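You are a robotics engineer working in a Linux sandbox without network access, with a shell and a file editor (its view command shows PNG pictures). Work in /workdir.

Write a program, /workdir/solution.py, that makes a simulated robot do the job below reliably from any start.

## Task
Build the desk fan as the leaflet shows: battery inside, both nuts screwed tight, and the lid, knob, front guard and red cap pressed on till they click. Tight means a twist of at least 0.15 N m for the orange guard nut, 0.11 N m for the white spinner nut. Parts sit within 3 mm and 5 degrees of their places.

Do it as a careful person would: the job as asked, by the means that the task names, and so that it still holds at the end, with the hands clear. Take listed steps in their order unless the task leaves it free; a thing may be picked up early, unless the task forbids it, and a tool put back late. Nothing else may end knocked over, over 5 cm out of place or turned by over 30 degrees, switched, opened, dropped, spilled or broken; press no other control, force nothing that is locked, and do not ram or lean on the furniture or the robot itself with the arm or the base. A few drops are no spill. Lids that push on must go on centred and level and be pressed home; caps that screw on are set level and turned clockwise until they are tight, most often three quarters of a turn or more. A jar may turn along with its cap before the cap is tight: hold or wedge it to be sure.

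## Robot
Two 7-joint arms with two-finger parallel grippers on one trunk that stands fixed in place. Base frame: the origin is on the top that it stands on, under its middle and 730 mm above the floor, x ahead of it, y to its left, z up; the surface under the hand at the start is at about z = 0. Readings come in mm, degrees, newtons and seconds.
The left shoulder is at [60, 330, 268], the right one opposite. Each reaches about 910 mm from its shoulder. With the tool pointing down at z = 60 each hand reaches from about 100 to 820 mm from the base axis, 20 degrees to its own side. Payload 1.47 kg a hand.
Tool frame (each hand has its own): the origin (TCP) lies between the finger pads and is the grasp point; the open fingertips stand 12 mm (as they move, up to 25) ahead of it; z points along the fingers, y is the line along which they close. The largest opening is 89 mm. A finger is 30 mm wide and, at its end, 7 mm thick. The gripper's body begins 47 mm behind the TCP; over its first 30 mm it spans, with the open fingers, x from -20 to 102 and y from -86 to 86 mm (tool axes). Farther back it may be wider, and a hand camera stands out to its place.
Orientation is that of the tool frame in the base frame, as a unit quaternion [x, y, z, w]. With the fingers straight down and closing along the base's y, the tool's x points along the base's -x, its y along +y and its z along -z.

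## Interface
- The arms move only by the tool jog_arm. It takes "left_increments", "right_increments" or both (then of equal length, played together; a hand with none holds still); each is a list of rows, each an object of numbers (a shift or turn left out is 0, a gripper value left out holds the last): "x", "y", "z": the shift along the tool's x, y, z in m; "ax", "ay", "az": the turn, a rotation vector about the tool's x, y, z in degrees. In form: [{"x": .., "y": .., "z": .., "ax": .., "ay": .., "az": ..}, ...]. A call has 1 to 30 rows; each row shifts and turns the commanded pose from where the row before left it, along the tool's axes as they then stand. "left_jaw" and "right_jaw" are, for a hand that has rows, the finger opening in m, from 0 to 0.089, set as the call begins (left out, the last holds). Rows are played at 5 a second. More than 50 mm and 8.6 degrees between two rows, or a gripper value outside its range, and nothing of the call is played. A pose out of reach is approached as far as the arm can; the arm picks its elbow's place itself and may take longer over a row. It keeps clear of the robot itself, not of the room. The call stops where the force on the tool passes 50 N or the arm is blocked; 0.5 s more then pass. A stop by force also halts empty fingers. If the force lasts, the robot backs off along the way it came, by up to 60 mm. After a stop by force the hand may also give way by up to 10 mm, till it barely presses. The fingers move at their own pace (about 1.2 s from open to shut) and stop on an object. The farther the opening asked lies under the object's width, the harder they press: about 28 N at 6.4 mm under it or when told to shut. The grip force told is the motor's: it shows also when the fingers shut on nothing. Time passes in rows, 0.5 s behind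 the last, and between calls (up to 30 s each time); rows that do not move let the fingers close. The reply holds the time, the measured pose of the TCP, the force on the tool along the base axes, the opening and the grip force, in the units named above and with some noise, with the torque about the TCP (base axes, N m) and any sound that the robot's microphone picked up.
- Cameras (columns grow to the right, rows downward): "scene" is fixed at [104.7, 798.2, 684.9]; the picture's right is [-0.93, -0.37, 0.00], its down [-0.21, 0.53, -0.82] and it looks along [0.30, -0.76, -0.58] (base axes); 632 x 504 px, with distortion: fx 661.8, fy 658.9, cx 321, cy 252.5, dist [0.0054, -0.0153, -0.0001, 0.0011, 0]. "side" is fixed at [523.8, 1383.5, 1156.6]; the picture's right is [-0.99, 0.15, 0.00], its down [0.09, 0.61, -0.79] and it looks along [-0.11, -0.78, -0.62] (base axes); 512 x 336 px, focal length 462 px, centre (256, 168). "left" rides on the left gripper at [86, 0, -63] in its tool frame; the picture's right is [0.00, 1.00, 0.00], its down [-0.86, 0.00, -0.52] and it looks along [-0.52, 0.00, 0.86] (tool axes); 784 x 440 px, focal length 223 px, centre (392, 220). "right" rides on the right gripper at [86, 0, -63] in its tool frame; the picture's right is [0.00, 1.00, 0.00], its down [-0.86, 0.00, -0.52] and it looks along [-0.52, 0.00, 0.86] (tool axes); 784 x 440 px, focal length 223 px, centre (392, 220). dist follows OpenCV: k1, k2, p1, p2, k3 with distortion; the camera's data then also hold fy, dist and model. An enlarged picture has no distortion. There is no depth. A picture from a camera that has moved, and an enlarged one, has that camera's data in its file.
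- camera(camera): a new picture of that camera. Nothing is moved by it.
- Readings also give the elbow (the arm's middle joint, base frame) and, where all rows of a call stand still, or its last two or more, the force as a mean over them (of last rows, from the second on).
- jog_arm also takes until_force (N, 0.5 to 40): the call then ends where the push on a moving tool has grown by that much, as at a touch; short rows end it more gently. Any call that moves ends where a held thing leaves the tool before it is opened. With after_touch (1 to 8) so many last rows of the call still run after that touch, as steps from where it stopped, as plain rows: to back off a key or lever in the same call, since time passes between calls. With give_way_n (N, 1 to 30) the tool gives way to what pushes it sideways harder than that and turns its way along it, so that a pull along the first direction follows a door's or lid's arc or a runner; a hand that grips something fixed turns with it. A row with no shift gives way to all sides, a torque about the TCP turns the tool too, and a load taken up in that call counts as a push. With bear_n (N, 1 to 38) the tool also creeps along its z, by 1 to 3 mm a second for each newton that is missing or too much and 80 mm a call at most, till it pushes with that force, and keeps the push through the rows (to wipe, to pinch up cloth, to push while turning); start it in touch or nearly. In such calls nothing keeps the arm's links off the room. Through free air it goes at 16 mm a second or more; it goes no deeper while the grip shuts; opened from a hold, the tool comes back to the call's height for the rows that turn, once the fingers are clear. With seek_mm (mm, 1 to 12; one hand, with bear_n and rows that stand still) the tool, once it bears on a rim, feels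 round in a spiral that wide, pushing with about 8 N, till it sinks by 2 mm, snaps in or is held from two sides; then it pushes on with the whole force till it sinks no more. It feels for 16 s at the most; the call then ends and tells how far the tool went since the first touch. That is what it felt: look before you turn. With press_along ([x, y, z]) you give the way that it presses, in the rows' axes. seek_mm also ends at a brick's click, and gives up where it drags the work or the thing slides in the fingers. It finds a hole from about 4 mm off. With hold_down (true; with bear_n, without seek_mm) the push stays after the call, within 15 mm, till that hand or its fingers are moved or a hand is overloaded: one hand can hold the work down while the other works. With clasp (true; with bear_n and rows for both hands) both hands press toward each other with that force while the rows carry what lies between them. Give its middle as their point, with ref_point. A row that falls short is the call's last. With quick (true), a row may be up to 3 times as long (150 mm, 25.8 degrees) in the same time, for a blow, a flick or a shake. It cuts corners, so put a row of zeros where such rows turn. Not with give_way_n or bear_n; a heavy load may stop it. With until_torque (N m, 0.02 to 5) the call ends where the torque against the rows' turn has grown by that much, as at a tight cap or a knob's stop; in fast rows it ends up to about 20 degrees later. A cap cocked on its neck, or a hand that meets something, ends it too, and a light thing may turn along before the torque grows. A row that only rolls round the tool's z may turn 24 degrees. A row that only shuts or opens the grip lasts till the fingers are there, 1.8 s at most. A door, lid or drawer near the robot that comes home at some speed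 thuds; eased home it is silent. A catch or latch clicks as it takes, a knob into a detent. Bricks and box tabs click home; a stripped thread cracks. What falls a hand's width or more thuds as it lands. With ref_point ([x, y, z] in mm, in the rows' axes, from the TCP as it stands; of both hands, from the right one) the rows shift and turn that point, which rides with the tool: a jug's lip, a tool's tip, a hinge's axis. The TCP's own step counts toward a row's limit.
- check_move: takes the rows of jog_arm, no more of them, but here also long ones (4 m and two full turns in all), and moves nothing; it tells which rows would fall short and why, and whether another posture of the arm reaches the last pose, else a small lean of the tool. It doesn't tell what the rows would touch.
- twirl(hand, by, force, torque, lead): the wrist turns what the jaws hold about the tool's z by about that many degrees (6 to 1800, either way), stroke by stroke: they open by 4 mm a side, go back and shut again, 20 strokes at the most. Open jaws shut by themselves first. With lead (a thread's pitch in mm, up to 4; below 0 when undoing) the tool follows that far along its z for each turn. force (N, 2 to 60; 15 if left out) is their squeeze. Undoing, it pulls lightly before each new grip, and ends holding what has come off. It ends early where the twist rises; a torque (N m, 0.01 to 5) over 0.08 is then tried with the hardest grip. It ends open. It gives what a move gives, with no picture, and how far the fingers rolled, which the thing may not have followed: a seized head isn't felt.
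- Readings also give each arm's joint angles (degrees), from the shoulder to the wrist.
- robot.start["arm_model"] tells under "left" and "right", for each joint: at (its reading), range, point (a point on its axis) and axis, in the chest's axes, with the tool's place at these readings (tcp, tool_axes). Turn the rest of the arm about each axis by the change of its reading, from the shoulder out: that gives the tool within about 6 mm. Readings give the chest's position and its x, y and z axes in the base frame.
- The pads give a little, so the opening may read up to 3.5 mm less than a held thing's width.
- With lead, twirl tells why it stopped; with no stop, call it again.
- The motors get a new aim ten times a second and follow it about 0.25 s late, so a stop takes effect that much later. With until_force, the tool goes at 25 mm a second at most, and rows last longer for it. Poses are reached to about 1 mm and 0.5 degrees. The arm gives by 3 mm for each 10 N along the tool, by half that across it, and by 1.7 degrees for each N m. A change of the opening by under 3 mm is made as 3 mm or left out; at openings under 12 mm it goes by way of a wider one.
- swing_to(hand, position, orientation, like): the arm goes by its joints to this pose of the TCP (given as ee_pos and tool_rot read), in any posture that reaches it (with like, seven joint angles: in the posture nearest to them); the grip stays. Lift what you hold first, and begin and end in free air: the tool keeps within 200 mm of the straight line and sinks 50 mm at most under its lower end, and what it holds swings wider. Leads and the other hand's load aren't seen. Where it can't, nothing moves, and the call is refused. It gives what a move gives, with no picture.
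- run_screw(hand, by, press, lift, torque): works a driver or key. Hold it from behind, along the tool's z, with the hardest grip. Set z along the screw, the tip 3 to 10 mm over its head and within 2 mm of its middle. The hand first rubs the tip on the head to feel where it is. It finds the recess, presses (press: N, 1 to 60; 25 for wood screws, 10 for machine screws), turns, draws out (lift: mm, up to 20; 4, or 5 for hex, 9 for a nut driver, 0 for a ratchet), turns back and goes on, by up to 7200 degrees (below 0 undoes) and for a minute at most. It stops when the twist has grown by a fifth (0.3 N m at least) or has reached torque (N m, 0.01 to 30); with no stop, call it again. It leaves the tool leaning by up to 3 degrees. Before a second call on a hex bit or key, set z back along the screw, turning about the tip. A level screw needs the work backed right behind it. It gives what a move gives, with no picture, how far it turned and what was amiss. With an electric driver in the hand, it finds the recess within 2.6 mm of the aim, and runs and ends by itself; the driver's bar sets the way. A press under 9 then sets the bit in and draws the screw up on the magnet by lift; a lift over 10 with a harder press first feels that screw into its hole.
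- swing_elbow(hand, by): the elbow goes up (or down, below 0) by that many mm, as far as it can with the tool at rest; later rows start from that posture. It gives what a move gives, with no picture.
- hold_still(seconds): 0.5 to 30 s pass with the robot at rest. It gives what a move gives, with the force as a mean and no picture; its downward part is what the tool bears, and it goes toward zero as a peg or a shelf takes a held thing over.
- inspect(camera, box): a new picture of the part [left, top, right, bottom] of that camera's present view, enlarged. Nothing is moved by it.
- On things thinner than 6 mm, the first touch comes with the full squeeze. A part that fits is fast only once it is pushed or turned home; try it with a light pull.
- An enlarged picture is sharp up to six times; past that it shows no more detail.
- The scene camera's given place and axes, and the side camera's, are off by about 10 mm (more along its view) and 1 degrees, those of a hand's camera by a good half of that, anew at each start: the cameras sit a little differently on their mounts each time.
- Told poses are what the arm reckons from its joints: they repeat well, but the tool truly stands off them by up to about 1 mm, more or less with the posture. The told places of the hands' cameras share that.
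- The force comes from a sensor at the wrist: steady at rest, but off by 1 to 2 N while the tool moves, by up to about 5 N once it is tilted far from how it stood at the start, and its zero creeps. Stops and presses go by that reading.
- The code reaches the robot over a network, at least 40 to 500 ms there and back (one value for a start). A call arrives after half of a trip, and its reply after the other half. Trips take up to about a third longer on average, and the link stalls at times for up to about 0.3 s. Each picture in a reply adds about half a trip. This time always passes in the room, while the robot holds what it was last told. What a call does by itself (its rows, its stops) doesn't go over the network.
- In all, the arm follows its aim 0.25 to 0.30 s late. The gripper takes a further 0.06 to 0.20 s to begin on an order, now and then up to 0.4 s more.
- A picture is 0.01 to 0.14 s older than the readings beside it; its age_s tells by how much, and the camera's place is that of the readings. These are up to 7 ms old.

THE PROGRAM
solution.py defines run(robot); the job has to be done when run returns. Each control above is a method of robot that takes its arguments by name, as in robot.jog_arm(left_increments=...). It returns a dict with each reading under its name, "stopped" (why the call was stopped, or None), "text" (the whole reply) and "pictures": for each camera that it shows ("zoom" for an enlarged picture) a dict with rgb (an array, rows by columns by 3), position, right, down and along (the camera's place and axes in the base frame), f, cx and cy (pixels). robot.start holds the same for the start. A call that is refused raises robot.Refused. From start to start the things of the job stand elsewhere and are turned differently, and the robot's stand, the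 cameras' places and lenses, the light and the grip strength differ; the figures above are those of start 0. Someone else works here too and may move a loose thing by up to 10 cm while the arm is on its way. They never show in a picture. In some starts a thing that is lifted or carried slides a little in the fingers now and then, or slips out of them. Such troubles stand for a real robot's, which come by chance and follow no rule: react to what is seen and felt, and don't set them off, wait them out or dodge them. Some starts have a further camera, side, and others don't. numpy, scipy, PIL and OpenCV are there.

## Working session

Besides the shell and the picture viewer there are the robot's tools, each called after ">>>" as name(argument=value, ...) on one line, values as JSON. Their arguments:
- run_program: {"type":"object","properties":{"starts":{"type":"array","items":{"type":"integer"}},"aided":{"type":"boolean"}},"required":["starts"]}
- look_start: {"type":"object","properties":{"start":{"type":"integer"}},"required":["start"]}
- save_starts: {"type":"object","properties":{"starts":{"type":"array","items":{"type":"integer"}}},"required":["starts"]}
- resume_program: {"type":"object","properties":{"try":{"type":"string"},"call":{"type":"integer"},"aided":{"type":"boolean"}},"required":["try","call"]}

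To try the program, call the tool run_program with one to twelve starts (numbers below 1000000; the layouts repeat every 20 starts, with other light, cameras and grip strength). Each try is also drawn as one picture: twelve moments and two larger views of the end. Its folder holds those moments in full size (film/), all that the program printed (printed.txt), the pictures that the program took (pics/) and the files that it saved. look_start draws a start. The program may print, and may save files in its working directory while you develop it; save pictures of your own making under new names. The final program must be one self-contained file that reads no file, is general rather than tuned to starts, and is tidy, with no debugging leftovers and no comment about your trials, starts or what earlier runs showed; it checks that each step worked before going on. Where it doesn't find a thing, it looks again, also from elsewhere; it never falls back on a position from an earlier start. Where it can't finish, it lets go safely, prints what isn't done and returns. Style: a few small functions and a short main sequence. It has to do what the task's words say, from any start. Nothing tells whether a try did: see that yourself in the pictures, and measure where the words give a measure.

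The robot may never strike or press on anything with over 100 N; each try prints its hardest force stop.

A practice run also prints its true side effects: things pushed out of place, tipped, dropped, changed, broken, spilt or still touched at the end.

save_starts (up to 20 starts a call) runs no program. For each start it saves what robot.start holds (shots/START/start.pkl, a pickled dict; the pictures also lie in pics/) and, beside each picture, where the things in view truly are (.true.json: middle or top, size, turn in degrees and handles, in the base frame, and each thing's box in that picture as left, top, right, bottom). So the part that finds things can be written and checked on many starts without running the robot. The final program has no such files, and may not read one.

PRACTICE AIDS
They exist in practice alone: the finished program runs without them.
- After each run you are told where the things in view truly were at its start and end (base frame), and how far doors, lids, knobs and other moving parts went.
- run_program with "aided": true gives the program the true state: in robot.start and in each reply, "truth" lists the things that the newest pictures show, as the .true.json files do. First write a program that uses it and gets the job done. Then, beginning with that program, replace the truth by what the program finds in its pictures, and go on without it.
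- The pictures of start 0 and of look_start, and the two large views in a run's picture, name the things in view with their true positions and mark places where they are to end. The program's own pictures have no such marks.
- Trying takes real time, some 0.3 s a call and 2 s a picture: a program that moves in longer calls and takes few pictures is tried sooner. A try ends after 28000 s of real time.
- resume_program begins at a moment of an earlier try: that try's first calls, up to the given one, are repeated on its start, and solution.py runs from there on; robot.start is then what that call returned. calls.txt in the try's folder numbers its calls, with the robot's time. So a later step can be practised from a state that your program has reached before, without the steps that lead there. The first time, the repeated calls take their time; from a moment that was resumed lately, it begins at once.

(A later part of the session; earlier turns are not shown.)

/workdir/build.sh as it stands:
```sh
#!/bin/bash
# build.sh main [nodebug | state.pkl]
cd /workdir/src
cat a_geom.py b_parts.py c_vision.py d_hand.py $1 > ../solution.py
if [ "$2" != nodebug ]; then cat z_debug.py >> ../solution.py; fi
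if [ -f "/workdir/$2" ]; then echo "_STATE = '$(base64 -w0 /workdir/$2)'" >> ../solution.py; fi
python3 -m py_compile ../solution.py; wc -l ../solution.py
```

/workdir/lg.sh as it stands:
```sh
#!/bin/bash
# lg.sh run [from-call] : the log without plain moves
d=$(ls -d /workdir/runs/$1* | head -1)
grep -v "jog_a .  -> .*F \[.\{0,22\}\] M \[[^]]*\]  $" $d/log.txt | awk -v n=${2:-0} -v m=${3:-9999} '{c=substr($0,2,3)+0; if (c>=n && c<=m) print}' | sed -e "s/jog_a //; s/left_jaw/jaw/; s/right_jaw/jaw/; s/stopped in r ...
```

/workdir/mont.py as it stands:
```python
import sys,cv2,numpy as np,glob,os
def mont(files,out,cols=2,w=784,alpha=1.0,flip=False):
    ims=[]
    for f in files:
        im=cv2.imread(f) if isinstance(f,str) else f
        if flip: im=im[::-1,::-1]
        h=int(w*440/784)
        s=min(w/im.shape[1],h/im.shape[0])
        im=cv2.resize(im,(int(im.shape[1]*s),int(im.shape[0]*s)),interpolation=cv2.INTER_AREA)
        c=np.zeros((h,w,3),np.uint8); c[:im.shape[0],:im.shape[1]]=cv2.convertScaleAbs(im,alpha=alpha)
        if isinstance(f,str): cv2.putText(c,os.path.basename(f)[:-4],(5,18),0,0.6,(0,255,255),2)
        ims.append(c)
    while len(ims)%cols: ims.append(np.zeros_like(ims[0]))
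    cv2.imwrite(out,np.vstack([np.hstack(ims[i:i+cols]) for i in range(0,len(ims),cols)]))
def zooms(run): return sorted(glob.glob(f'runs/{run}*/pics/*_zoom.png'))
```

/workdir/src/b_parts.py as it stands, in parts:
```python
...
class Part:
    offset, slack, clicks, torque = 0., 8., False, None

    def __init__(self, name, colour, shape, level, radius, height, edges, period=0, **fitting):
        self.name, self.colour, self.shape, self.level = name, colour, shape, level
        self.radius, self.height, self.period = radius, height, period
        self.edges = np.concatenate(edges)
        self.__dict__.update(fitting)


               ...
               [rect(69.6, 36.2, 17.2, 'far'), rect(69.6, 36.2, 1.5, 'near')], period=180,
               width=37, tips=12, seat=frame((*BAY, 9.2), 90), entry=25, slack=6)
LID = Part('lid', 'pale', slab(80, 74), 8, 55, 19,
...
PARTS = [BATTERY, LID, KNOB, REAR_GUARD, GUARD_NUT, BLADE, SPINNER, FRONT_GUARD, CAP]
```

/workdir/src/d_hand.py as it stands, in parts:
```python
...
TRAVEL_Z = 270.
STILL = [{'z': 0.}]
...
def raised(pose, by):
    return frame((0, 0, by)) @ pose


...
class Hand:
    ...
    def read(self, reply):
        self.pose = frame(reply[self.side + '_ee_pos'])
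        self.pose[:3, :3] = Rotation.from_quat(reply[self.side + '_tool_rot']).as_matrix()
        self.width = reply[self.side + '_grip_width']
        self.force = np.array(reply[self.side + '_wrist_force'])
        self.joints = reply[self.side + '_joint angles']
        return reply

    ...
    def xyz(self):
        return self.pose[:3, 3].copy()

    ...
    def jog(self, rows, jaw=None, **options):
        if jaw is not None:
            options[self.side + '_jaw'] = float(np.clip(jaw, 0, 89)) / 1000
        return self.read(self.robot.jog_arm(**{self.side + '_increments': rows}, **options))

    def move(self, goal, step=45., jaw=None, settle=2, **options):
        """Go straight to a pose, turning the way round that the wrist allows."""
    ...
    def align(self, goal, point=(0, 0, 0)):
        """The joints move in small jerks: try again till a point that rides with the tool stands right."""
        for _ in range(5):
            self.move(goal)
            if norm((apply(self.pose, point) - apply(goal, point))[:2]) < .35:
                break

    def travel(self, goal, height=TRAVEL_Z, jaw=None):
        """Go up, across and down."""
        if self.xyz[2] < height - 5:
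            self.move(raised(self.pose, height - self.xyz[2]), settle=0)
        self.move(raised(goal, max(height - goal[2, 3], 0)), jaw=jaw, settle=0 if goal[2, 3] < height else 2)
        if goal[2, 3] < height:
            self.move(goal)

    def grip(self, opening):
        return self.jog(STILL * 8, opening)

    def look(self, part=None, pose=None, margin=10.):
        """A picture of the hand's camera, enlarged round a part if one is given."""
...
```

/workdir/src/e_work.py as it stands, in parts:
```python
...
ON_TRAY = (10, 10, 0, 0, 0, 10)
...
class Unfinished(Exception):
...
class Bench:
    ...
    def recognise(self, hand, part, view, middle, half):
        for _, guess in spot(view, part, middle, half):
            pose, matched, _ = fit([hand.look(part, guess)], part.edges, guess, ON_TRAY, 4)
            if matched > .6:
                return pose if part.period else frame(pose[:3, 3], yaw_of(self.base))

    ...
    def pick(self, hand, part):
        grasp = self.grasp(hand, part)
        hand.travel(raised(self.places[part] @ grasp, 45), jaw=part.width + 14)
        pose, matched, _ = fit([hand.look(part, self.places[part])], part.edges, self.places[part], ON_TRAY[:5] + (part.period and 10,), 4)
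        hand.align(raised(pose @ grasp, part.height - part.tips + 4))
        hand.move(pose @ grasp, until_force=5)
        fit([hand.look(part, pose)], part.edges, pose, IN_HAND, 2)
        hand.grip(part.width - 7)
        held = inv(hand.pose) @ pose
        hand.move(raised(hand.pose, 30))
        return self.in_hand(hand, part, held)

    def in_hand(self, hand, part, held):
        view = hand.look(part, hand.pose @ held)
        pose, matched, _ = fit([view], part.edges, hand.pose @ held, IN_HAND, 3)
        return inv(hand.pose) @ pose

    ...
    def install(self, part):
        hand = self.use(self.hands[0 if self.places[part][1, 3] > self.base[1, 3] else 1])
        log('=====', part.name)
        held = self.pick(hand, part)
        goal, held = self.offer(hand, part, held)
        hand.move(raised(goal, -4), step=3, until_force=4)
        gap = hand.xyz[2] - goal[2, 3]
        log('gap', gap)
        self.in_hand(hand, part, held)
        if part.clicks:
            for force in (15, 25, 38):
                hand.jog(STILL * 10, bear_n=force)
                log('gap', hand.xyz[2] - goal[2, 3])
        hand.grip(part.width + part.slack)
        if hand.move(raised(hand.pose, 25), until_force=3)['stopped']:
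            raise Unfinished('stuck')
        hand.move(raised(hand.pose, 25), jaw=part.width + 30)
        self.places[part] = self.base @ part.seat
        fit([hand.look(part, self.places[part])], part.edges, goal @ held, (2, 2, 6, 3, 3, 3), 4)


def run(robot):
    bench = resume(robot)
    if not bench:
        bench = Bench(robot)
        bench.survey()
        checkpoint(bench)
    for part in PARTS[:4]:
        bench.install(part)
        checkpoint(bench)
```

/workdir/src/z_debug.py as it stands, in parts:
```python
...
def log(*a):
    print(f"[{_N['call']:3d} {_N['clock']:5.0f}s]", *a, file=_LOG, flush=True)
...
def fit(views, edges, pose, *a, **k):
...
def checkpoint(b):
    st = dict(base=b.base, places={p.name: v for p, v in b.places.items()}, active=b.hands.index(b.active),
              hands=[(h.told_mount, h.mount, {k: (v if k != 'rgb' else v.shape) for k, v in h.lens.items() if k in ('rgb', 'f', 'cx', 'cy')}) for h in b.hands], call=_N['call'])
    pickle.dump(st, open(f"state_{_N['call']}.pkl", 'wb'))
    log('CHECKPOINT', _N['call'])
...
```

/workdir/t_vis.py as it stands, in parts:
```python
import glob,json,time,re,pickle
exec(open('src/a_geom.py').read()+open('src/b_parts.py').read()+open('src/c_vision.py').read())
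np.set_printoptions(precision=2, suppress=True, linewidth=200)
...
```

View /workdir/v/a.png

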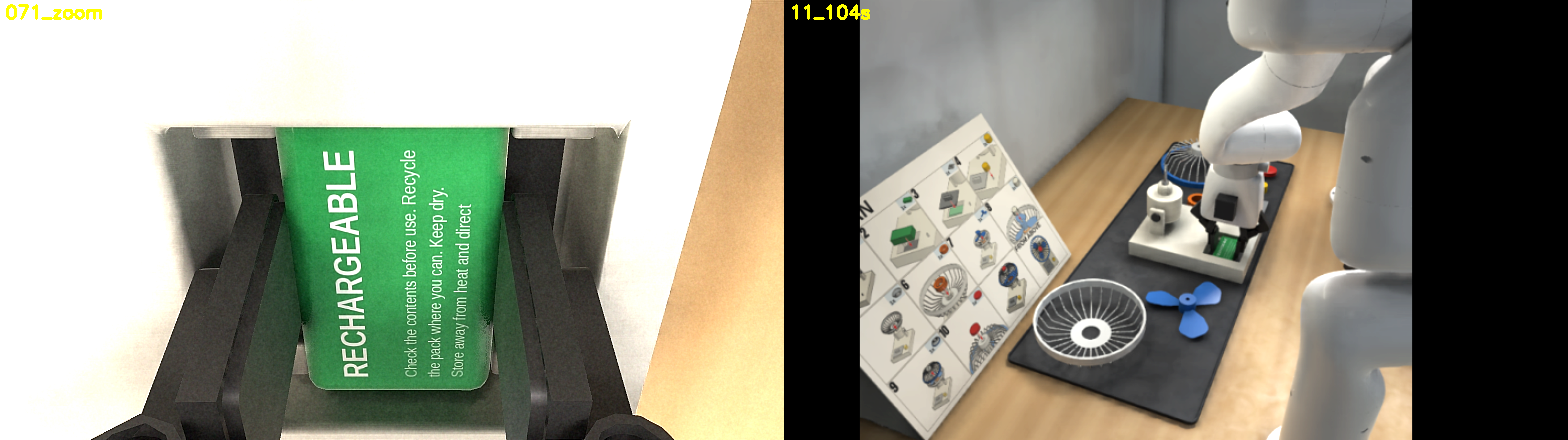

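```bash
cd /workdir && python3 - <<'EOF'
p='src/b_parts.py'; s=open(p).read()
s=s.replace("entry=25, slack=6)","entry=25, slack=4, beyond=-2.5)")
s=s.replace("offset, slack, clicks, torque = 0., 8., False, None","offset, slack, beyond, clicks, torque = 0., 8., 4., False, None")
open(p,'w').write(s)
p='src/e_work.py'; s=open(p).read()
s=s.replace("hand.move(raised(goal, -4), step=3","hand.move(raised(goal, -part.beyond), step=3")
s=s.replace("until_force=3)['stopped']","until_force=4)['stopped']")
open(p,'w').write(s)
EOF
./build.sh e_work.py runs/008_start0/state_35.pkl
```

```text
575 ../solution.py
```

>>> resume_program(try="008_start0", call=35)

```text
start 0: the program crashed; ended at 159 s after 52 calls; force stops 0; side effects: fan lid is still touched; picture: runs/011_start0/film.png
truly, at the start (base frame, mm): desk fan base middle [334.0, -50.0, 85.0], turned -90.0 degrees; green battery pack middle [439.0, 85.0, 14.0], turned 0.0 degrees; white rear guard middle [418.0, 232.0, 24.0], turned -90.0 degrees; blue fan blade middle [290.0, 111.0, 15.0], turned -120.0 degrees; grey battery lid middle [274.0, -202.0, 14.0], turned -90.0 degrees; yellow speed knob middle [264.0, -290.0, 13.0], turned -90.0 degrees; orange guard nut middle [374.0, -185.0, 11.0], turned -90.0 degrees; white spinner nut middle [449.0, -185.0, 15.0], turned -90.0 degrees; blue rimmed front guard middle [416.0, -332.0, 33.0], turned -90.0 degrees; red centre cap middle [264.0, -360.0, 13.0], turned -90.0 degrees; black parts tray middle [364.0, -50.0, 4.0], turned -90.0 degrees; fan leaflet middle [632.0, 278.0, 133.0], turned -89.0 degrees
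truly, at the end (base frame, mm): desk fan base middle [334.0, -50.0, 85.0], turned -90.0 degrees; green battery pack middle [272.0, -27.0, 23.0], turned -90.0 degrees; white rear guard middle [418.0, 232.0, 24.0], turned -90.0 degrees; blue fan blade middle [290.0, 111.0, 15.0], turned -120.0 degrees; grey battery lid middle [272.0, -28.0, 43.0], turned -90.0 degrees; yellow speed knob middle [264.0, -290.0, 13.0], turned -90.0 degrees; orange guard nut middle [374.0, -185.0, 11.0], turned -90.0 degrees; white spinner nut middle [449.0, -185.0, 15.0], turned -90.0 degrees; blue rimmed front guard middle [416.0, -332.0, 33.0], turned -90.0 degrees; red centre cap middle [264.0, -360.0, 13.0], turned -90.0 degrees; black parts tray middle [364.0, -50.0, 4.0], turned -90.0 degrees; fan leaflet middle [632.0, 278.0, 133.0], turned -89.0 degrees
Traceback (most recent call last):
  File "solution.py", line 553, in run
    try: _run(_Robot(robot))
         ~~~~^^^^^^^^^^^^^^^
  File "solution.py", line 492, in run
    bench.install(part)
    ~~~~~~~~~~~~~^^^^^^
  File "solution.py", line 479, in install
    raise Unfinished('stuck')
<run_path>.Unfinished: stuck
```

```bash
cd /workdir && ./lg.sh 011 53
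```

```text
[ 54 98s] l {until_force: 4} -> [272.3, -29.1, 74.1] y90.1 t0.2 j7 -32 w 36.8 26.8 F [0.0, -0.3, 0.3] M [-0.04, -0.02, 0.01] row 4: TOUCH 
[ 54 98s] gap 24.86234503318208
[ 55 98s] fit f006 battery [271.93 -29. 37.89] yaw -89.8 tilt [-0.77 -0.57] q 1.00 moved [ 0.08 -0.05 -0.17]
[ 56 101s] l {jaw: 0.041} -> [272.3, -29.0, 74.1] y90.2 t0.6 j7 -32 w 41.2 0.1 F [0.0, -0.4, -0.1] M [0.06, -0.01, 0.0] 
[ 57 103s] l {until_force: 4} -> [271.7, -28.3, 99.5] y90.2 t0.6 j7 -31 w 41.2 0.0 F [0.0, -0.3, -0.1] M [0.05, -0.01, -0.01] 
[ 58 105s] l {jaw: 0.067} -> [272.0, -28.4, 124.5] y90.2 t0.6 j7 -30 w 67.3 0.2 F [-0.1, -0.2, -0.2] M [0.02, -0.03, -0.01] 
[ 59 105s] fit f007 battery [271.28 -34.41 28.36] yaw -89.5 tilt [-17.42 0.28] q 0.99 moved [-0.14 -6.58 15.16]
[ 59 105s] CHECKPOINT 59
[ 61 113s] ===== lid
[ 62 118s] r {jaw: 0.026} -> [273.0, -201.9, 269.6] y-89.8 t0.2 j7 -36 w 26.4 0.1 F [0.4, -0.2, 0.3] M [0.04, 0.06, 0.0] 
[ 64 121s] fit f008 lid [ 274.08 -202.62 4. ] yaw 89.9 tilt [0. 0.] q 0.88 moved [ 0.91 -0.56 0. ]
[ 66 124s] r {until_force: 5} -> [274.9, -202.4, 38.0] y-89.9 t0.0 j7 -36 w 26.4 0.0 F [0.1, 0.0, 0.5] M [0.01, 0.01, 0.01] 
[ 67 124s] fit f009 lid [ 274.25 -202.63 4.38] yaw 89.7 tilt [0.26 1.4 ] q 0.80 moved [ 0.17 -0.01 0.38]
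[ 68 128s] r {jaw: 0.005} -> [274.9, -202.4, 38.0] y-90.4 t0.0 j7 -35 w 11.9 17.7 F [0.3, 0.0, 0.4] M [0.02, 0.03, 0.01] 
[ 70 129s] fit f010 lid [ 274.2 -202.52 34.28] yaw 89.6 tilt [ 0.34 -0.1 ] q 0.87 moved [ 0.69 -0.11 0.48]
[ 74 136s] fit f011 base [333.25 -50.71 4. ] yaw 0.0 tilt [0. 0.] q 0.44 moved [ 0.29 -1. 0. ]
[ 75 136s] fit f012 lid [271.6 -29.95 57.55] yaw 89.9 tilt [-0.32 0.66] q 0.86 moved [ 0.1 -0.08 -0.13]
[ 81 147s] r {until_force: 4} -> [272.0, -27.5, 69.7] y-89.8 t0.3 j7 -34 w 11.9 18.1 F [0.3, -0.1, 1.4] M [0.05, 0.03, 0.01] row 5: TOUCH 
[ 81 147s] gap 3.044929864402505
[ 82 147s] fit f013 lid [271.94 -29.47 36.4 ] yaw 90.2 tilt [-2.33 -0.34] q 0.92 moved [-0.18 -1.52 0.35]
[ 83 150s] r {bear_n: 15} -> [272.3, -27.5, 67.7] y-89.8 t0.8 j7 -34 w 11.9 17.2 F [-1.7, -3.3, 14.7] M [0.03, 0.16, -0.01] 
[ 83 150s] gap 1.044929864402505
[ 84 152s] r {bear_n: 25} -> [272.0, -27.9, 66.1] y-89.8 t0.3 j7 -34 w 11.9 17.8 F [-4.1, -9.5, 26.0] M [-0.21, 0.23, 0.0] [heard: snap]
[ 84 152s] gap -0.5550701355975036
[ 85 155s] r {bear_n: 38} -> [272.2, -27.7, 65.8] y-89.8 t0.3 j7 -34 w 11.9 17.6 F [-7.8, -11.3, 35.7] M [-0.36, 0.32, -0.04] 
[ 85 155s] gap -0.8550701355975008
[ 86 158s] r {jaw: 0.02} -> [272.0, -27.7, 66.3] y-89.8 t0.3 j7 -34 w 20.0 0.2 F [0.6, 1.2, 2.1] M [-0.01, 0.06, 0.0] 
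[ 87 159s] r {until_force: 4} -> [272.0, -27.9, 66.4] y-89.8 t0.4 j7 -34 w 20.0 0.1 F [0.4, 0.4, 1.6] M [-0.01, 0.08, 0.0] row 1: TOUCH 
[ 87 159s] END real 117
```

```bash
cd /workdir && python3 - <<'EOF'
p='src/e_work.py'; s=open(p).read()
i=s.index("        gap = hand.xyz[2] - goal[2, 3]\n"); j=s.index("        hand.move(raised(hand.pose, 25), jaw")
s=s[:i]+'''        gap = lambda: hand.xyz[2] - goal[2, 3]
        log('gap', gap())
        if part.clicks or gap() > 4:
            hand.jog(STILL * 3, bear_n=35 if part.clicks else 10, seek_mm=4)
            log('gap', gap())
        self.in_hand(hand, part, held)
        if gap() < -part.beyond:
            hand.move(raised(goal, -part.beyond))
        hand.grip(part.width + part.slack)
        hand.move(raised(hand.pose, 25), step=10, settle=0)
'''+s[j:]
open(p,'w').write(s)
EOF
./build.sh e_work.py runs/008_start0/state_35.pkl
```

```text
575 ../solution.py
```

>>> resume_program(try="008_start0", call=35)

```text
start 0: the program ran to its end; ended at 286 s after 121 calls; force stops 0; side effects: none; picture: runs/012_start0/film.png
truly, at the start (base frame, mm): desk fan base middle [334.0, -50.0, 85.0], turned -90.0 degrees; green battery pack middle [439.0, 85.0, 14.0], turned 0.0 degrees; white rear guard middle [418.0, 232.0, 24.0], turned -90.0 degrees; blue fan blade middle [290.0, 111.0, 15.0], turned -120.0 degrees; grey battery lid middle [274.0, -202.0, 14.0], turned -90.0 degrees; yellow speed knob middle [264.0, -290.0, 13.0], turned -90.0 degrees; orange guard nut middle [374.0, -185.0, 11.0], turned -90.0 degrees; white spinner nut middle [449.0, -185.0, 15.0], turned -90.0 degrees; blue rimmed front guard middle [416.0, -332.0, 33.0], turned -90.0 degrees; red centre cap middle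 [264.0, -360.0, 13.0], turned -90.0 degrees; black parts tray middle [364.0, -50.0, 4.0], turned -90.0 degrees; fan leaflet middle [632.0, 278.0, 133.0], turned -89.0 degrees
truly, at the end (base frame, mm): desk fan base middle [333.0, -50.0, 85.0], turned -90.0 degrees; green battery pack middle [272.0, -29.0, 23.0], turned -90.0 degrees; white rear guard middle [392.0, 247.0, 24.0], turned -91.0 degrees; blue fan blade middle [290.0, 111.0, 15.0], turned -120.0 degrees; grey battery lid middle [272.0, -28.0, 43.0], turned -90.0 degrees; yellow speed knob middle [272.0, -102.0, 47.0], turned -90.0 degrees; orange guard nut middle [374.0, -185.0, 11.0], turned -90.0 degrees; white spinner nut middle [449.0, -185.0, 15.0], turned -90.0 degrees; blue rimmed front guard middle [416.0, -332.0, 33.0], turned -90.0 degrees; red centre cap middle [264.0, -360.0, 13.0], turned -90.0 degrees; black parts tray middle [364.0, -50.0, 4.0], turned -90.0 degrees
```

```bash
cd /workdir && ./lg.sh 012 50
```

```text
[ 51 93s] fit f003 battery [437.8 84.25 34.48] yaw 0.2 tilt [-0.49 -0.33] q 1.00 moved [-0.26 -0.81 0.17]
[ 55 101s] fit f004 base [333.04 -49.68 4. ] yaw 0.1 tilt [0. 0.] q 0.56 moved [0.15 0.17 0. ]
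[ 56 101s] fit f005 battery [271.69 -27.97 58.41] yaw -90.0 tilt [ 0.34 -0.48] q 1.00 moved [ 0.12 -0.05 0.03]
[ 62 111s] l {until_force: 4} -> [272.6, -28.7, 73.7] y90.3 t0.3 j7 -32 w 36.8 27.1 F [0.0, -0.2, -1.2] M [0.02, -0.02, 0.0] row 4: TOUCH 
[ 62 111s] gap 24.507145732951983
[ 63 117s] l {bear_n: 10, seek_mm: 4} -> [271.4, -28.6, 49.2] y90.0 t0.4 j7 -33 w 36.8 27.7 F [-0.1, 0.2, 0.4] M [-0.01, -0.02, 0.0] row 3: it sank and bears again, or is held from two sides [the left tool went since the first touch: [-1.6, 0.3, -13.0]]
[ 63 117s] gap 0.007145732951983064
[ 64 117s] fit f006 battery [270.83 -27.97 13.38] yaw -89.9 tilt [ 0.03 -0.07] q 0.75 moved [-0.01 -0.16 0.18]
[ 66 121s] l {jaw: 0.041} -> [272.6, -29.0, 51.5] y89.8 t0.4 j7 -33 w 40.9 0.1 F [-0.3, -0.9, -1.1] M [0.06, 0.04, -0.02] 
[ 68 125s] l {jaw: 0.067} -> [272.3, -28.5, 101.2] y90.0 t0.4 j7 -31 w 67.3 0.1 F [0.2, -0.5, 0.0] M [0.07, 0.02, -0.01] 
[ 69 125s] fit f007 battery [271.22 -30.55 14.87] yaw -89.9 tilt [-0.24 -0.22] q 0.75 moved [-0.29 -2.78 1.67]
[ 69 125s] CHECKPOINT 69
[ 71 133s] ===== lid
[ 72 138s] r {jaw: 0.026} -> [273.6, -201.4, 270.8] y-90.2 t0.1 j7 -37 w 26.4 0.1 F [0.3, -0.2, 0.8] M [0.04, 0.04, 0.01] 
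[ 74 141s] fit f008 lid [ 274.18 -202.54 4. ] yaw 90.0 tilt [0. 0.] q 0.88 moved [ 1.01 -0.47 0. ]
[ 80 151s] r {until_force: 5} -> [273.4, -202.3, 38.2] y-89.7 t0.2 j7 -36 w 26.4 0.0 F [0.5, -0.1, 0.3] M [0.02, 0.07, 0.0] 
[ 81 151s] fit f009 lid [ 273.96 -202.62 4.23] yaw 89.8 tilt [0.24 0.73] q 0.86 moved [-0.21 -0.07 0.23]
[ 82 154s] r {jaw: 0.005} -> [273.5, -202.3, 38.2] y-89.7 t0.6 j7 -37 w 11.9 17.9 F [0.4, -0.1, 0.5] M [0.0, 0.06, 0.0] 
[ 84 156s] fit f010 lid [ 273.36 -202.53 35.41] yaw 90.3 tilt [0.22 0.02] q 0.81 moved [-0.84 0.08 0.31]
[ 88 162s] fit f011 base [332.02 -51.11 4. ] yaw -0.2 tilt [0. 0.] q 0.51 moved [-1.01 -1.43 0. ]
[ 89 162s] fit f012 lid [272.01 -27.79 57.31] yaw 89.8 tilt [-0.09 0.48] q 0.88 moved [ 0.07 -0.04 -0.1 ]
[ 93 170s] r {until_force: 4} -> [271.4, -28.4, 70.6] y-90.2 t0.5 j7 -33 w 11.9 16.9 F [0.9, 0.3, 0.1] M [-0.03, 0.02, 0.01] row 5: TOUCH 
[ 93 170s] gap 3.6076370260515063
[ 94 179s] r {bear_n: 35, seek_mm: 4} -> [272.3, -28.2, 66.3] y-90.0 t1.0 j7 -36 w 11.9 18.0 F [0.9, -0.5, 1.7] M [0.02, -0.01, 0.05] row 3: it sank and bears again, or is held from two sides [the right tool went since the first touch: [0.8, -0.1, -2.4], heard: snap]
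[ 94 179s] gap -0.6923629739484909
[ 95 179s] fit f013 lid [271.84 -28.89 33.66] yaw 90.0 tilt [0.19 0.76] q 0.86 moved [ 0.26 -0.18 1.34]
[ 96 182s] r {jaw: 0.02} -> [272.2, -28.1, 66.8] y-90.0 t1.0 j7 -36 w 20.0 0.0 F [-1.0, 0.7, 2.0] M [-0.02, -0.02, 0.0] 
[ 98 185s] r {jaw: 0.042} -> [272.5, -27.8, 116.1] y-90.0 t1.0 j7 -32 w 42.3 0.0 F [0.6, -0.1, 0.2] M [0.02, 0.07, 0.01] 
[ 99 185s] fit f014 lid [271.83 -28.45 33.69] yaw 90.1 tilt [ 0.37 -0.02] q 0.96 moved [1.24 0.45 0.69]
[ 99 185s] CHECKPOINT 99
[ 99 185s] ===== knob
[101 189s] r {jaw: 0.041} -> [261.6, -290.0, 270.3] y-90.4 t0.4 j7 -46 w 42.3 0.1 F [0.3, 0.0, 0.4] M [-0.01, 0.04, 0.0] 
[103 192s] fit f015 knob [ 263.92 -290.7 4. ] yaw -0.0 tilt [0. 0.] q 1.00 moved [ 0.66 -0.45 0. ]
[109 202s] r {until_force: 5} -> [263.8, -291.2, 34.4] y-89.9 t0.2 j7 -41 w 42.3 0.1 F [0.2, -0.1, 0.4] M [0.03, 0.02, 0.01] 
[110 202s] fit f016 knob [ 263.84 -291.06 4.42] yaw -0.0 tilt [-0.59 0.37] q 1.00 moved [-0.08 -0.36 0.42]
[111 205s] r {jaw: 0.02} -> [263.7, -291.2, 34.4] y-89.9 t0.2 j7 -41 w 26.7 24.1 F [0.2, 0.0, 0.5] M [0.01, 0.04, 0.0] 
[113 207s] fit f017 knob [ 264.05 -290.66 33.51] yaw -0.0 tilt [-0.62 0.07] q 0.95 moved [-0.33 -0.31 0.31]
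[117 214s] fit f018 base [332.67 -51.09 4. ] yaw 0.2 tilt [0. 0.] q 0.60 moved [0.65 0.01 0. ]
[118 214s] fit f019 knob [ 269.92 -103.86 69.54] yaw -0.2 tilt [-0.01 0.47] q 0.91 moved [-0.02 -0.1 -0.08]
[120 218s] r {until_force: 4} -> [271.8, -103.1, 69.7] y-89.5 t0.9 j7 -35 w 26.7 24.3 F [0.2, -0.2, 1.8] M [-0.02, 0.02, 0.01] row 7: TOUCH 
[120 218s] gap 0.5362736444613887
[121 226s] r {bear_n: 35, seek_mm: 4} -> [272.5, -103.5, 68.2] y-89.7 t1.2 j7 -37 w 26.7 24.7 F [0.2, -1.5, -1.1] M [0.03, -0.09, -0.01] row 3: it sank and bears again, or is held from two sides [the right tool went since the first touch: [0.6, -0.5, -1.4], heard: snap]
[121 226s] gap -0.9637263555386113
[122 226s] fit f020 knob [ 272.04 -103.01 38.52] yaw 0.2 tilt [-0.04 0.43] q 0.95 moved [ 0.09 -0.06 0.47]
[123 229s] r {jaw: 0.035} -> [273.0, -103.2, 69.3] y-89.7 t1.3 j7 -37 w 35.7 0.1 F [0.1, 0.1, 0.3] M [-0.01, 0.02, 0.0] 
[125 233s] r {jaw: 0.057} -> [273.2, -102.5, 119.2] y-89.7 t1.3 j7 -35 w 56.3 0.0 F [-0.2, -0.4, 0.5] M [0.06, -0.04, 0.01] 
[126 233s] fit f021 knob [ 271.96 -102.74 38.45] yaw 0.2 tilt [0.96 0.24] q 1.00 moved [ 0.65 0.52 -0.55]
[126 233s] CHECKPOINT 126
[128 241s] ===== rear guard
[129 245s] l {jaw: 0.018} -> [376.5, 159.7, 269.3] y149.8 t0.2 j7 4 w 18.0 0.0 F [0.5, -0.2, -0.3] M [0.02, 0.07, 0.01] 
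[131 247s] fit f022 rear guard [417.96 232.7 4. ] yaw -0.0 tilt [0. 0.] q 0.21 moved [0.43 0.05 0. ]
[137 257s] l {until_force: 5} -> [376.8, 158.9, 67.7] y149.7 t0.4 j7 -1 w 18.0 0.1 F [-0.2, -0.7, 2.8] M [0.01, -0.02, -0.01] row 3: TOUCH 
[138 257s] fit f023 rear guard [417.39 231.19 5.18] yaw 0.8 tilt [-0.5 -0.13] q 0.21 moved [-0.57 -1.51 1.18]
[139 260s] l {jaw: 0.0} -> [375.8, 159.8, 67.1] y149.7 t0.4 j7 -1 w 0.0 21.9 F [0.1, 0.1, 0.8] M [0.05, 0.0, 0.01] 
[141 262s] fit f024 rear guard [419.04 228.67 36.49] yaw 23.4 tilt [ 0.07 -0.97] q 0.26 moved [ 1.1 -3.54 2.57]
[145 269s] fit f025 base [333.07 -49.31 4. ] yaw 0.3 tilt [0. 0.] q 0.63 moved [0.4 1.78 0. ]
[146 269s] fit f026 rear guard [400.67 -50.96 147.81] yaw 0.7 tilt [-0.61 -0.3 ] q 0.19 moved [-0.05 -0.9 0.5 ]
[150 278s] l {until_force: 4} -> [334.2, -95.6, 165.2] y126.0 t1.3 j7 2 w 0.0 22.3 F [0.3, -0.3, 0.0] M [0.04, 0.04, 0.01] 
[150 278s] gap -4.154022985056912
[151 278s] fit f027 rear guard [400.91 -50.44 106.89] yaw 0.5 tilt [-0.16 1.01] q 0.34 moved [ 0.4 -1.27 2.05]
[153 282s] l {jaw: 0.012} -> [334.8, -95.4, 165.3] y126.0 t1.6 j7 2 w 11.9 0.0 F [0.1, -0.4, -0.1] M [0.05, 0.02, 0.0] 
[155 286s] l {jaw: 0.034} -> [334.6, -95.4, 215.2] y126.0 t1.6 j7 3 w 33.9 0.0 F [0.2, -0.3, -0.2] M [0.05, 0.04, 0.01] 
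[156 286s] fit f028 rear guard [398.86 -62.93 123.38] yaw 1.1 tilt [-1.1 0.72] q 0.27 moved [ -1.92 -13.97 14.38]
[156 286s] CHECKPOINT 156
[156 286s] END real 297
```

View /workdir/runs/012_start0/film.png

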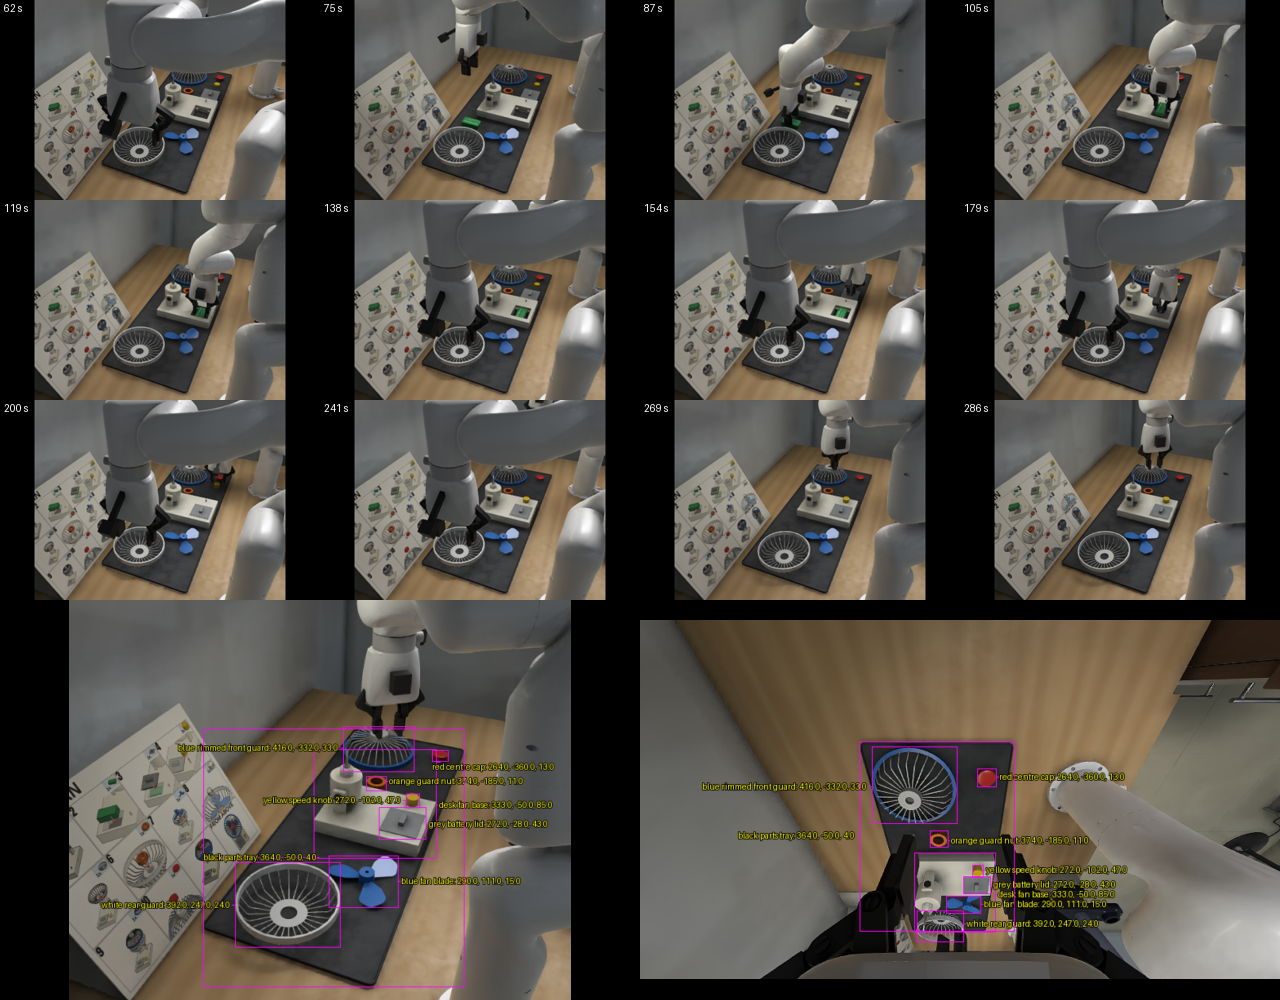

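```bash
cd /workdir && python3 -c "
from mont import *
import glob
mont([glob.glob(f'runs/012_start0/f0{i}*')[0] for i in (22,11,18,25)],'v/a.png',cols=2,w=700,alpha=1.2)
"
```

```text
(no output)
```

View /workdir/v/a.png

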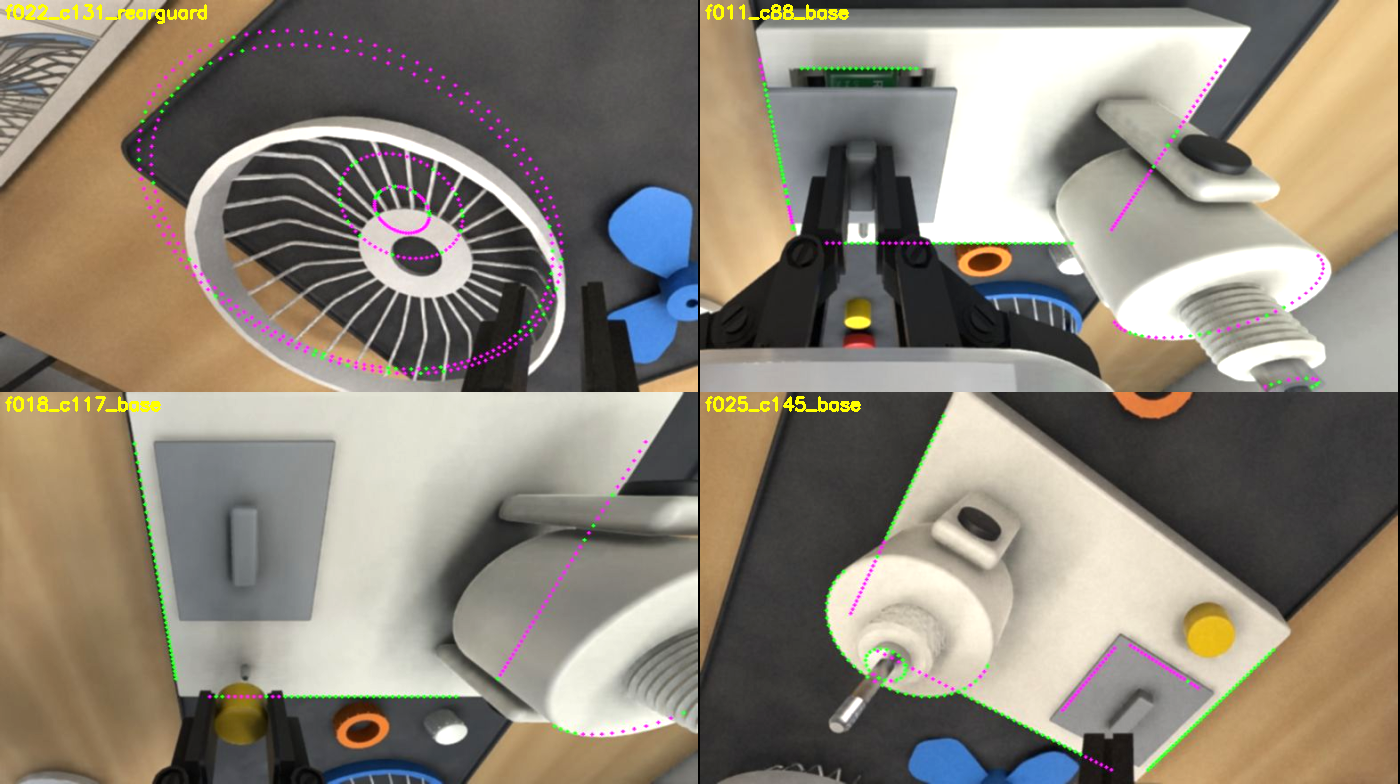

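```bash
cd /workdir && (head -2 runs/012_start0/calls.txt; sed -n '34,38p;125,128p' runs/012_start0/calls.txt) | cut -c1-100; python3 - <<'EOF'
p='src/e_work.py'; s=open(p).read()
i=s.index("        grasp = self.grasp(hand, part)\n"); j=s.index("        hand.align(raised(pose @ grasp")
s=s[:i]+'''        for _ in range(4):
            grasp = self.grasp(hand, part)
            hand.travel(raised(self.places[part] @ grasp, 45), jaw=part.width + 14)
            pose, matched, _ = fit([hand.look(part, self.places[part])], part.edges, self.places[part], ON_TRAY[:5] + (part.period and 10,), 4)
            if matched > .6:
                break
            hand.move(raised(hand.pose, TRAVEL_Z - hand.xyz[2]))
            self.places[part] = self.recognise(hand, part, hand.look(), self.places[part][:2, 3], 130)
'''+s[j:]
s=s.replace("for part in PARTS[:4]:","for part in PARTS[3:5]:")
s=s.replace('''        if part.clicks or gap() > 4:''','''        if part.torque:
            self.in_hand(hand, part, held)
            checkpoint(self)
            raise Unfinished()
        if part.clicks or gap() > 4:''')
open(p,'w').write(s)
EOF
./build.sh e_work.py runs/012_start0/state_126.pkl
```

```text
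1 6.7 s jog_arm
2 8.9 s jog_arm
34 61.9 s inspect
35 62.2 s inspect
36 63.5 s hold_still
37 70.1 s jog_arm
38 72.2 s jog_arm
125 232.6 s jog_arm
126 232.9 s inspect
127 235.0 s jog_arm
128 240.9 s jog_arm
584 ../solution.py
```

>>> resume_program(try="012_start0", call=126)

```text
start 0: the program crashed; ended at 354 s after 78 calls; force stops 0; side effects: fan rear is still touched; fan nut is still touched; picture: runs/013_start0/film.png
truly, at the start (base frame, mm): desk fan base middle [334.0, -50.0, 85.0], turned -90.0 degrees; green battery pack middle [439.0, 85.0, 14.0], turned 0.0 degrees; white rear guard middle [418.0, 232.0, 24.0], turned -90.0 degrees; blue fan blade middle [290.0, 111.0, 15.0], turned -120.0 degrees; grey battery lid middle [274.0, -202.0, 14.0], turned -90.0 degrees; yellow speed knob middle [264.0, -290.0, 13.0], turned -90.0 degrees; orange guard nut middle [374.0, -185.0, 11.0], turned -90.0 degrees; white spinner nut middle [449.0, -185.0, 15.0], turned -90.0 degrees; blue rimmed front guard middle [416.0, -332.0, 33.0], turned -90.0 degrees; red centre cap middle [264.0, -360.0, 13.0], turned -90.0 degrees; black parts tray middle [364.0, -50.0, 4.0], turned -90.0 degrees; fan leaflet middle [632.0, 278.0, 133.0], turned -89.0 degrees
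truly, at the end (base frame, mm): desk fan base middle [333.0, -50.0, 85.0], turned -90.0 degrees; green battery pack middle [272.0, -29.0, 23.0], turned -90.0 degrees; white rear guard middle [396.0, -59.0, 151.0], turned -94.0 degrees; blue fan blade middle [290.0, 111.0, 15.0], turned -120.0 degrees; grey battery lid middle [272.0, -28.0, 43.0], turned -90.0 degrees; yellow speed knob middle [272.0, -102.0, 47.0], turned -90.0 degrees; orange guard nut middle [402.0, -49.0, 142.0], turned 30.0 degrees; white spinner nut middle [449.0, -185.0, 15.0], turned -90.0 degrees; blue rimmed front guard middle [416.0, -332.0, 33.0], turned -90.0 degrees; red centre cap middle [264.0, -360.0, 13.0], turned -90.0 degrees; black parts tray middle [364.0, -50.0, 4.0], turned -90.0 degrees; fan leaflet middle [632.0, 278.0, 133.0], turned -89.0 degrees
Traceback (most recent call last):
  File "solution.py", line 562, in run
    try: _run(_Robot(robot))
         ~~~~^^^^^^^^^^^^^^^
  File "solution.py", line 501, in run
    bench.install(part)
    ~~~~~~~~~~~~~^^^^^^
  File "solution.py", line 480, in install
    raise Unfinished()
<run_path>.Unfinished
```

```bash
cd /workdir && ./lg.sh 013 ; python3 -c "
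from mont import *
import glob
f=sorted(glob.glob('runs/013_start0/f0*'))
mont(f[3:10]+f[-1:],'v/a.png',cols=2,w=700,alpha=1.2)
"
```

```text
[129 242s] ===== rear guard
[130 246s] l {jaw: 0.018} -> [375.2, 160.0, 270.0] y149.9 t0.2 j7 4 w 18.0 0.1 F [0.1, 0.0, 0.0] M [0.01, 0.0, 0.01] 
[132 248s] fit f001 rear guard [416.66 233.08 4. ] yaw -0.0 tilt [0. 0.] q 0.15 moved [-0.86 0.43 0. ]
[135 251s] fit f002 rear guard [391.7 247.73 4. ] yaw -0.2 tilt [0. 0.] q 0.73 moved [-0.82 2.08 0. ]
[136 253s] l {jaw: 0.018} -> [349.6, 175.1, 269.5] y150.0 t0.2 j7 5 w 18.0 0.1 F [0.1, -0.3, -0.1] M [0.04, 0.02, 0.01] 
[138 255s] fit f003 rear guard [391.16 247.35 4. ] yaw 0.2 tilt [0. 0.] q 0.51 moved [-0.54 -0.38 0. ]
[141 257s] fit f004 rear guard [391.72 247.55 4. ] yaw 0.0 tilt [0. 0.] q 0.84 moved [-0.98 0.82 0. ]
[142 259s] l {jaw: 0.018} -> [349.7, 174.2, 270.0] y150.0 t0.3 j7 5 w 18.0 0.0 F [0.2, -0.2, -0.3] M [0.03, 0.03, 0.0] 
[144 262s] fit f005 rear guard [390.94 247.19 4. ] yaw 0.2 tilt [0. 0.] q 0.56 moved [-0.78 -0.36 0. ]
[147 264s] fit f006 rear guard [391.85 247.71 4. ] yaw -0.1 tilt [0. 0.] q 0.82 moved [-0.87 1.16 0. ]
[148 266s] l {jaw: 0.018} -> [350.1, 174.9, 269.6] y149.9 t0.2 j7 5 w 18.0 0.0 F [0.4, -0.2, -0.2] M [0.02, 0.06, 0.0] 
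[150 268s] fit f007 rear guard [391.08 247.41 4. ] yaw 0.2 tilt [0. 0.] q 0.47 moved [-0.77 -0.3 0. ]
[153 271s] fit f008 rear guard [391.56 247.64 4. ] yaw -0.0 tilt [0. 0.] q 0.72 moved [0.71 0.93 0. ]
[158 280s] l {until_force: 5} -> [349.1, 175.1, 60.6] y150.1 t0.3 j7 1 w 18.0 0.1 F [0.1, -0.2, 0.0] M [0.03, 0.03, 0.01] 
[159 280s] fit f009 rear guard [391.09 246.48 4.82] yaw 0.5 tilt [ 0.06 -0.13] q 0.91 moved [ 0.01 -0.93 0.82]
[160 284s] l {jaw: 0.0} -> [349.2, 175.0, 60.6] y150.1 t0.3 j7 1 w 2.9 24.9 F [0.7, -0.5, -0.1] M [0.04, 0.08, -0.01] 
[162 285s] fit f010 rear guard [389.08 248.11 34.11] yaw 4.1 tilt [-0.23 0.03] q 0.88 moved [-2.45 0.83 0.4 ]
[166 292s] fit f011 base [333.34 -50.36 4. ] yaw -0.5 tilt [0. 0.] q 0.35 moved [0.67 0.73 0. ]
[167 292s] fit f012 rear guard [400.05 -50.78 146.23] yaw -1.3 tilt [-0.24 0.19] q 0.87 moved [-0.19 -0.36 -0.77]
[173 304s] l {until_force: 4} -> [357.2, -123.5, 162.7] y146.8 t0.9 j7 24 w 3.2 24.7 F [0.0, 0.0, 1.0] M [0.08, 0.04, 0.05] row 13: TOUCH 
[173 304s] gap -2.23873098528054
[174 304s] fit f013 rear guard [400.99 -55.13 112.62] yaw 13.5 tilt [ 0.51 -1.2 ] q 0.32 moved [ 0.07 -3.04 5.44]
[175 307s] l {jaw: 0.012} -> [357.2, -123.6, 162.8] y146.8 t0.9 j7 24 w 11.9 0.3 F [0.4, -0.2, 0.1] M [0.06, 0.06, 0.02] 
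[177 310s] l {jaw: 0.034} -> [357.4, -123.4, 212.7] y146.8 t0.9 j7 24 w 33.9 0.0 F [0.2, -0.4, -0.3] M [0.06, 0.04, 0.0] 
[178 310s] fit f014 rear guard [401.59 -49.61 110.16] yaw -0.5 tilt [ 0.08 -0.18] q 0.87 moved [0.55 1.4 1.16]
[178 310s] CHECKPOINT 178
[180 317s] ===== guard nut
[181 319s] r {jaw: 0.058} -> [373.4, -184.5, 270.7] y105.1 t0.3 j7 97 w 56.3 0.0 F [0.2, -0.2, 0.4] M [0.05, 0.02, 0.0] 
[183 322s] fit f015 guard nut [ 373.94 -184.02 4. ] yaw -0.0 tilt [0. 0.] q 1.00 moved [0.59 0.99 0. ]
[188 330s] r {until_force: 5} -> [373.6, -184.2, 31.5] y104.7 t0.3 j7 101 w 56.3 0.1 F [0.5, -0.3, 0.4] M [0.06, 0.08, 0.01] 
[189 330s] fit f016 guard nut [ 372.93 -184.76 4.67] yaw -0.0 tilt [-0.18 0.04] q 1.00 moved [-1.02 -0.74 0.67]
[190 333s] r {jaw: 0.037} -> [373.6, -184.2, 31.6] y104.7 t0.3 j7 101 w 42.3 21.5 F [0.6, -0.3, 0.7] M [0.07, 0.07, 0.01] 
[192 335s] fit f017 guard nut [ 373.74 -183.93 34.35] yaw -0.0 tilt [-0.12 0.05] q 0.95 moved [-0.07 -0.49 0.65]
[196 344s] fit f018 base [333.27 -50.04 4. ] yaw 0.2 tilt [0. 0.] q 0.36 moved [-0.07 0.33 0. ]
[197 344s] fit f019 guard nut [401.6 -50.87 146.69] yaw 119.2 tilt [ 0.6 -0.01] q 0.40 moved [0.26 0.29 0.34]
[203 354s] r {until_force: 4} -> [401.4, -49.3, 159.7] y-135.1 t0.5 j7 -5 w 42.3 20.8 F [-0.5, -0.7, 3.6] M [-0.01, 0.09, 0.02] row 3: TOUCH 
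[203 354s] gap 21.08424088810409
[204 354s] fit f020 guard nut [401.49 -49.05 135.74] yaw 120.2 tilt [ 3.06 -2.51] q 0.92 moved [-0.19 -0.15 2.66]
[204 354s] CHECKPOINT 204
[204 354s] END real 174
```

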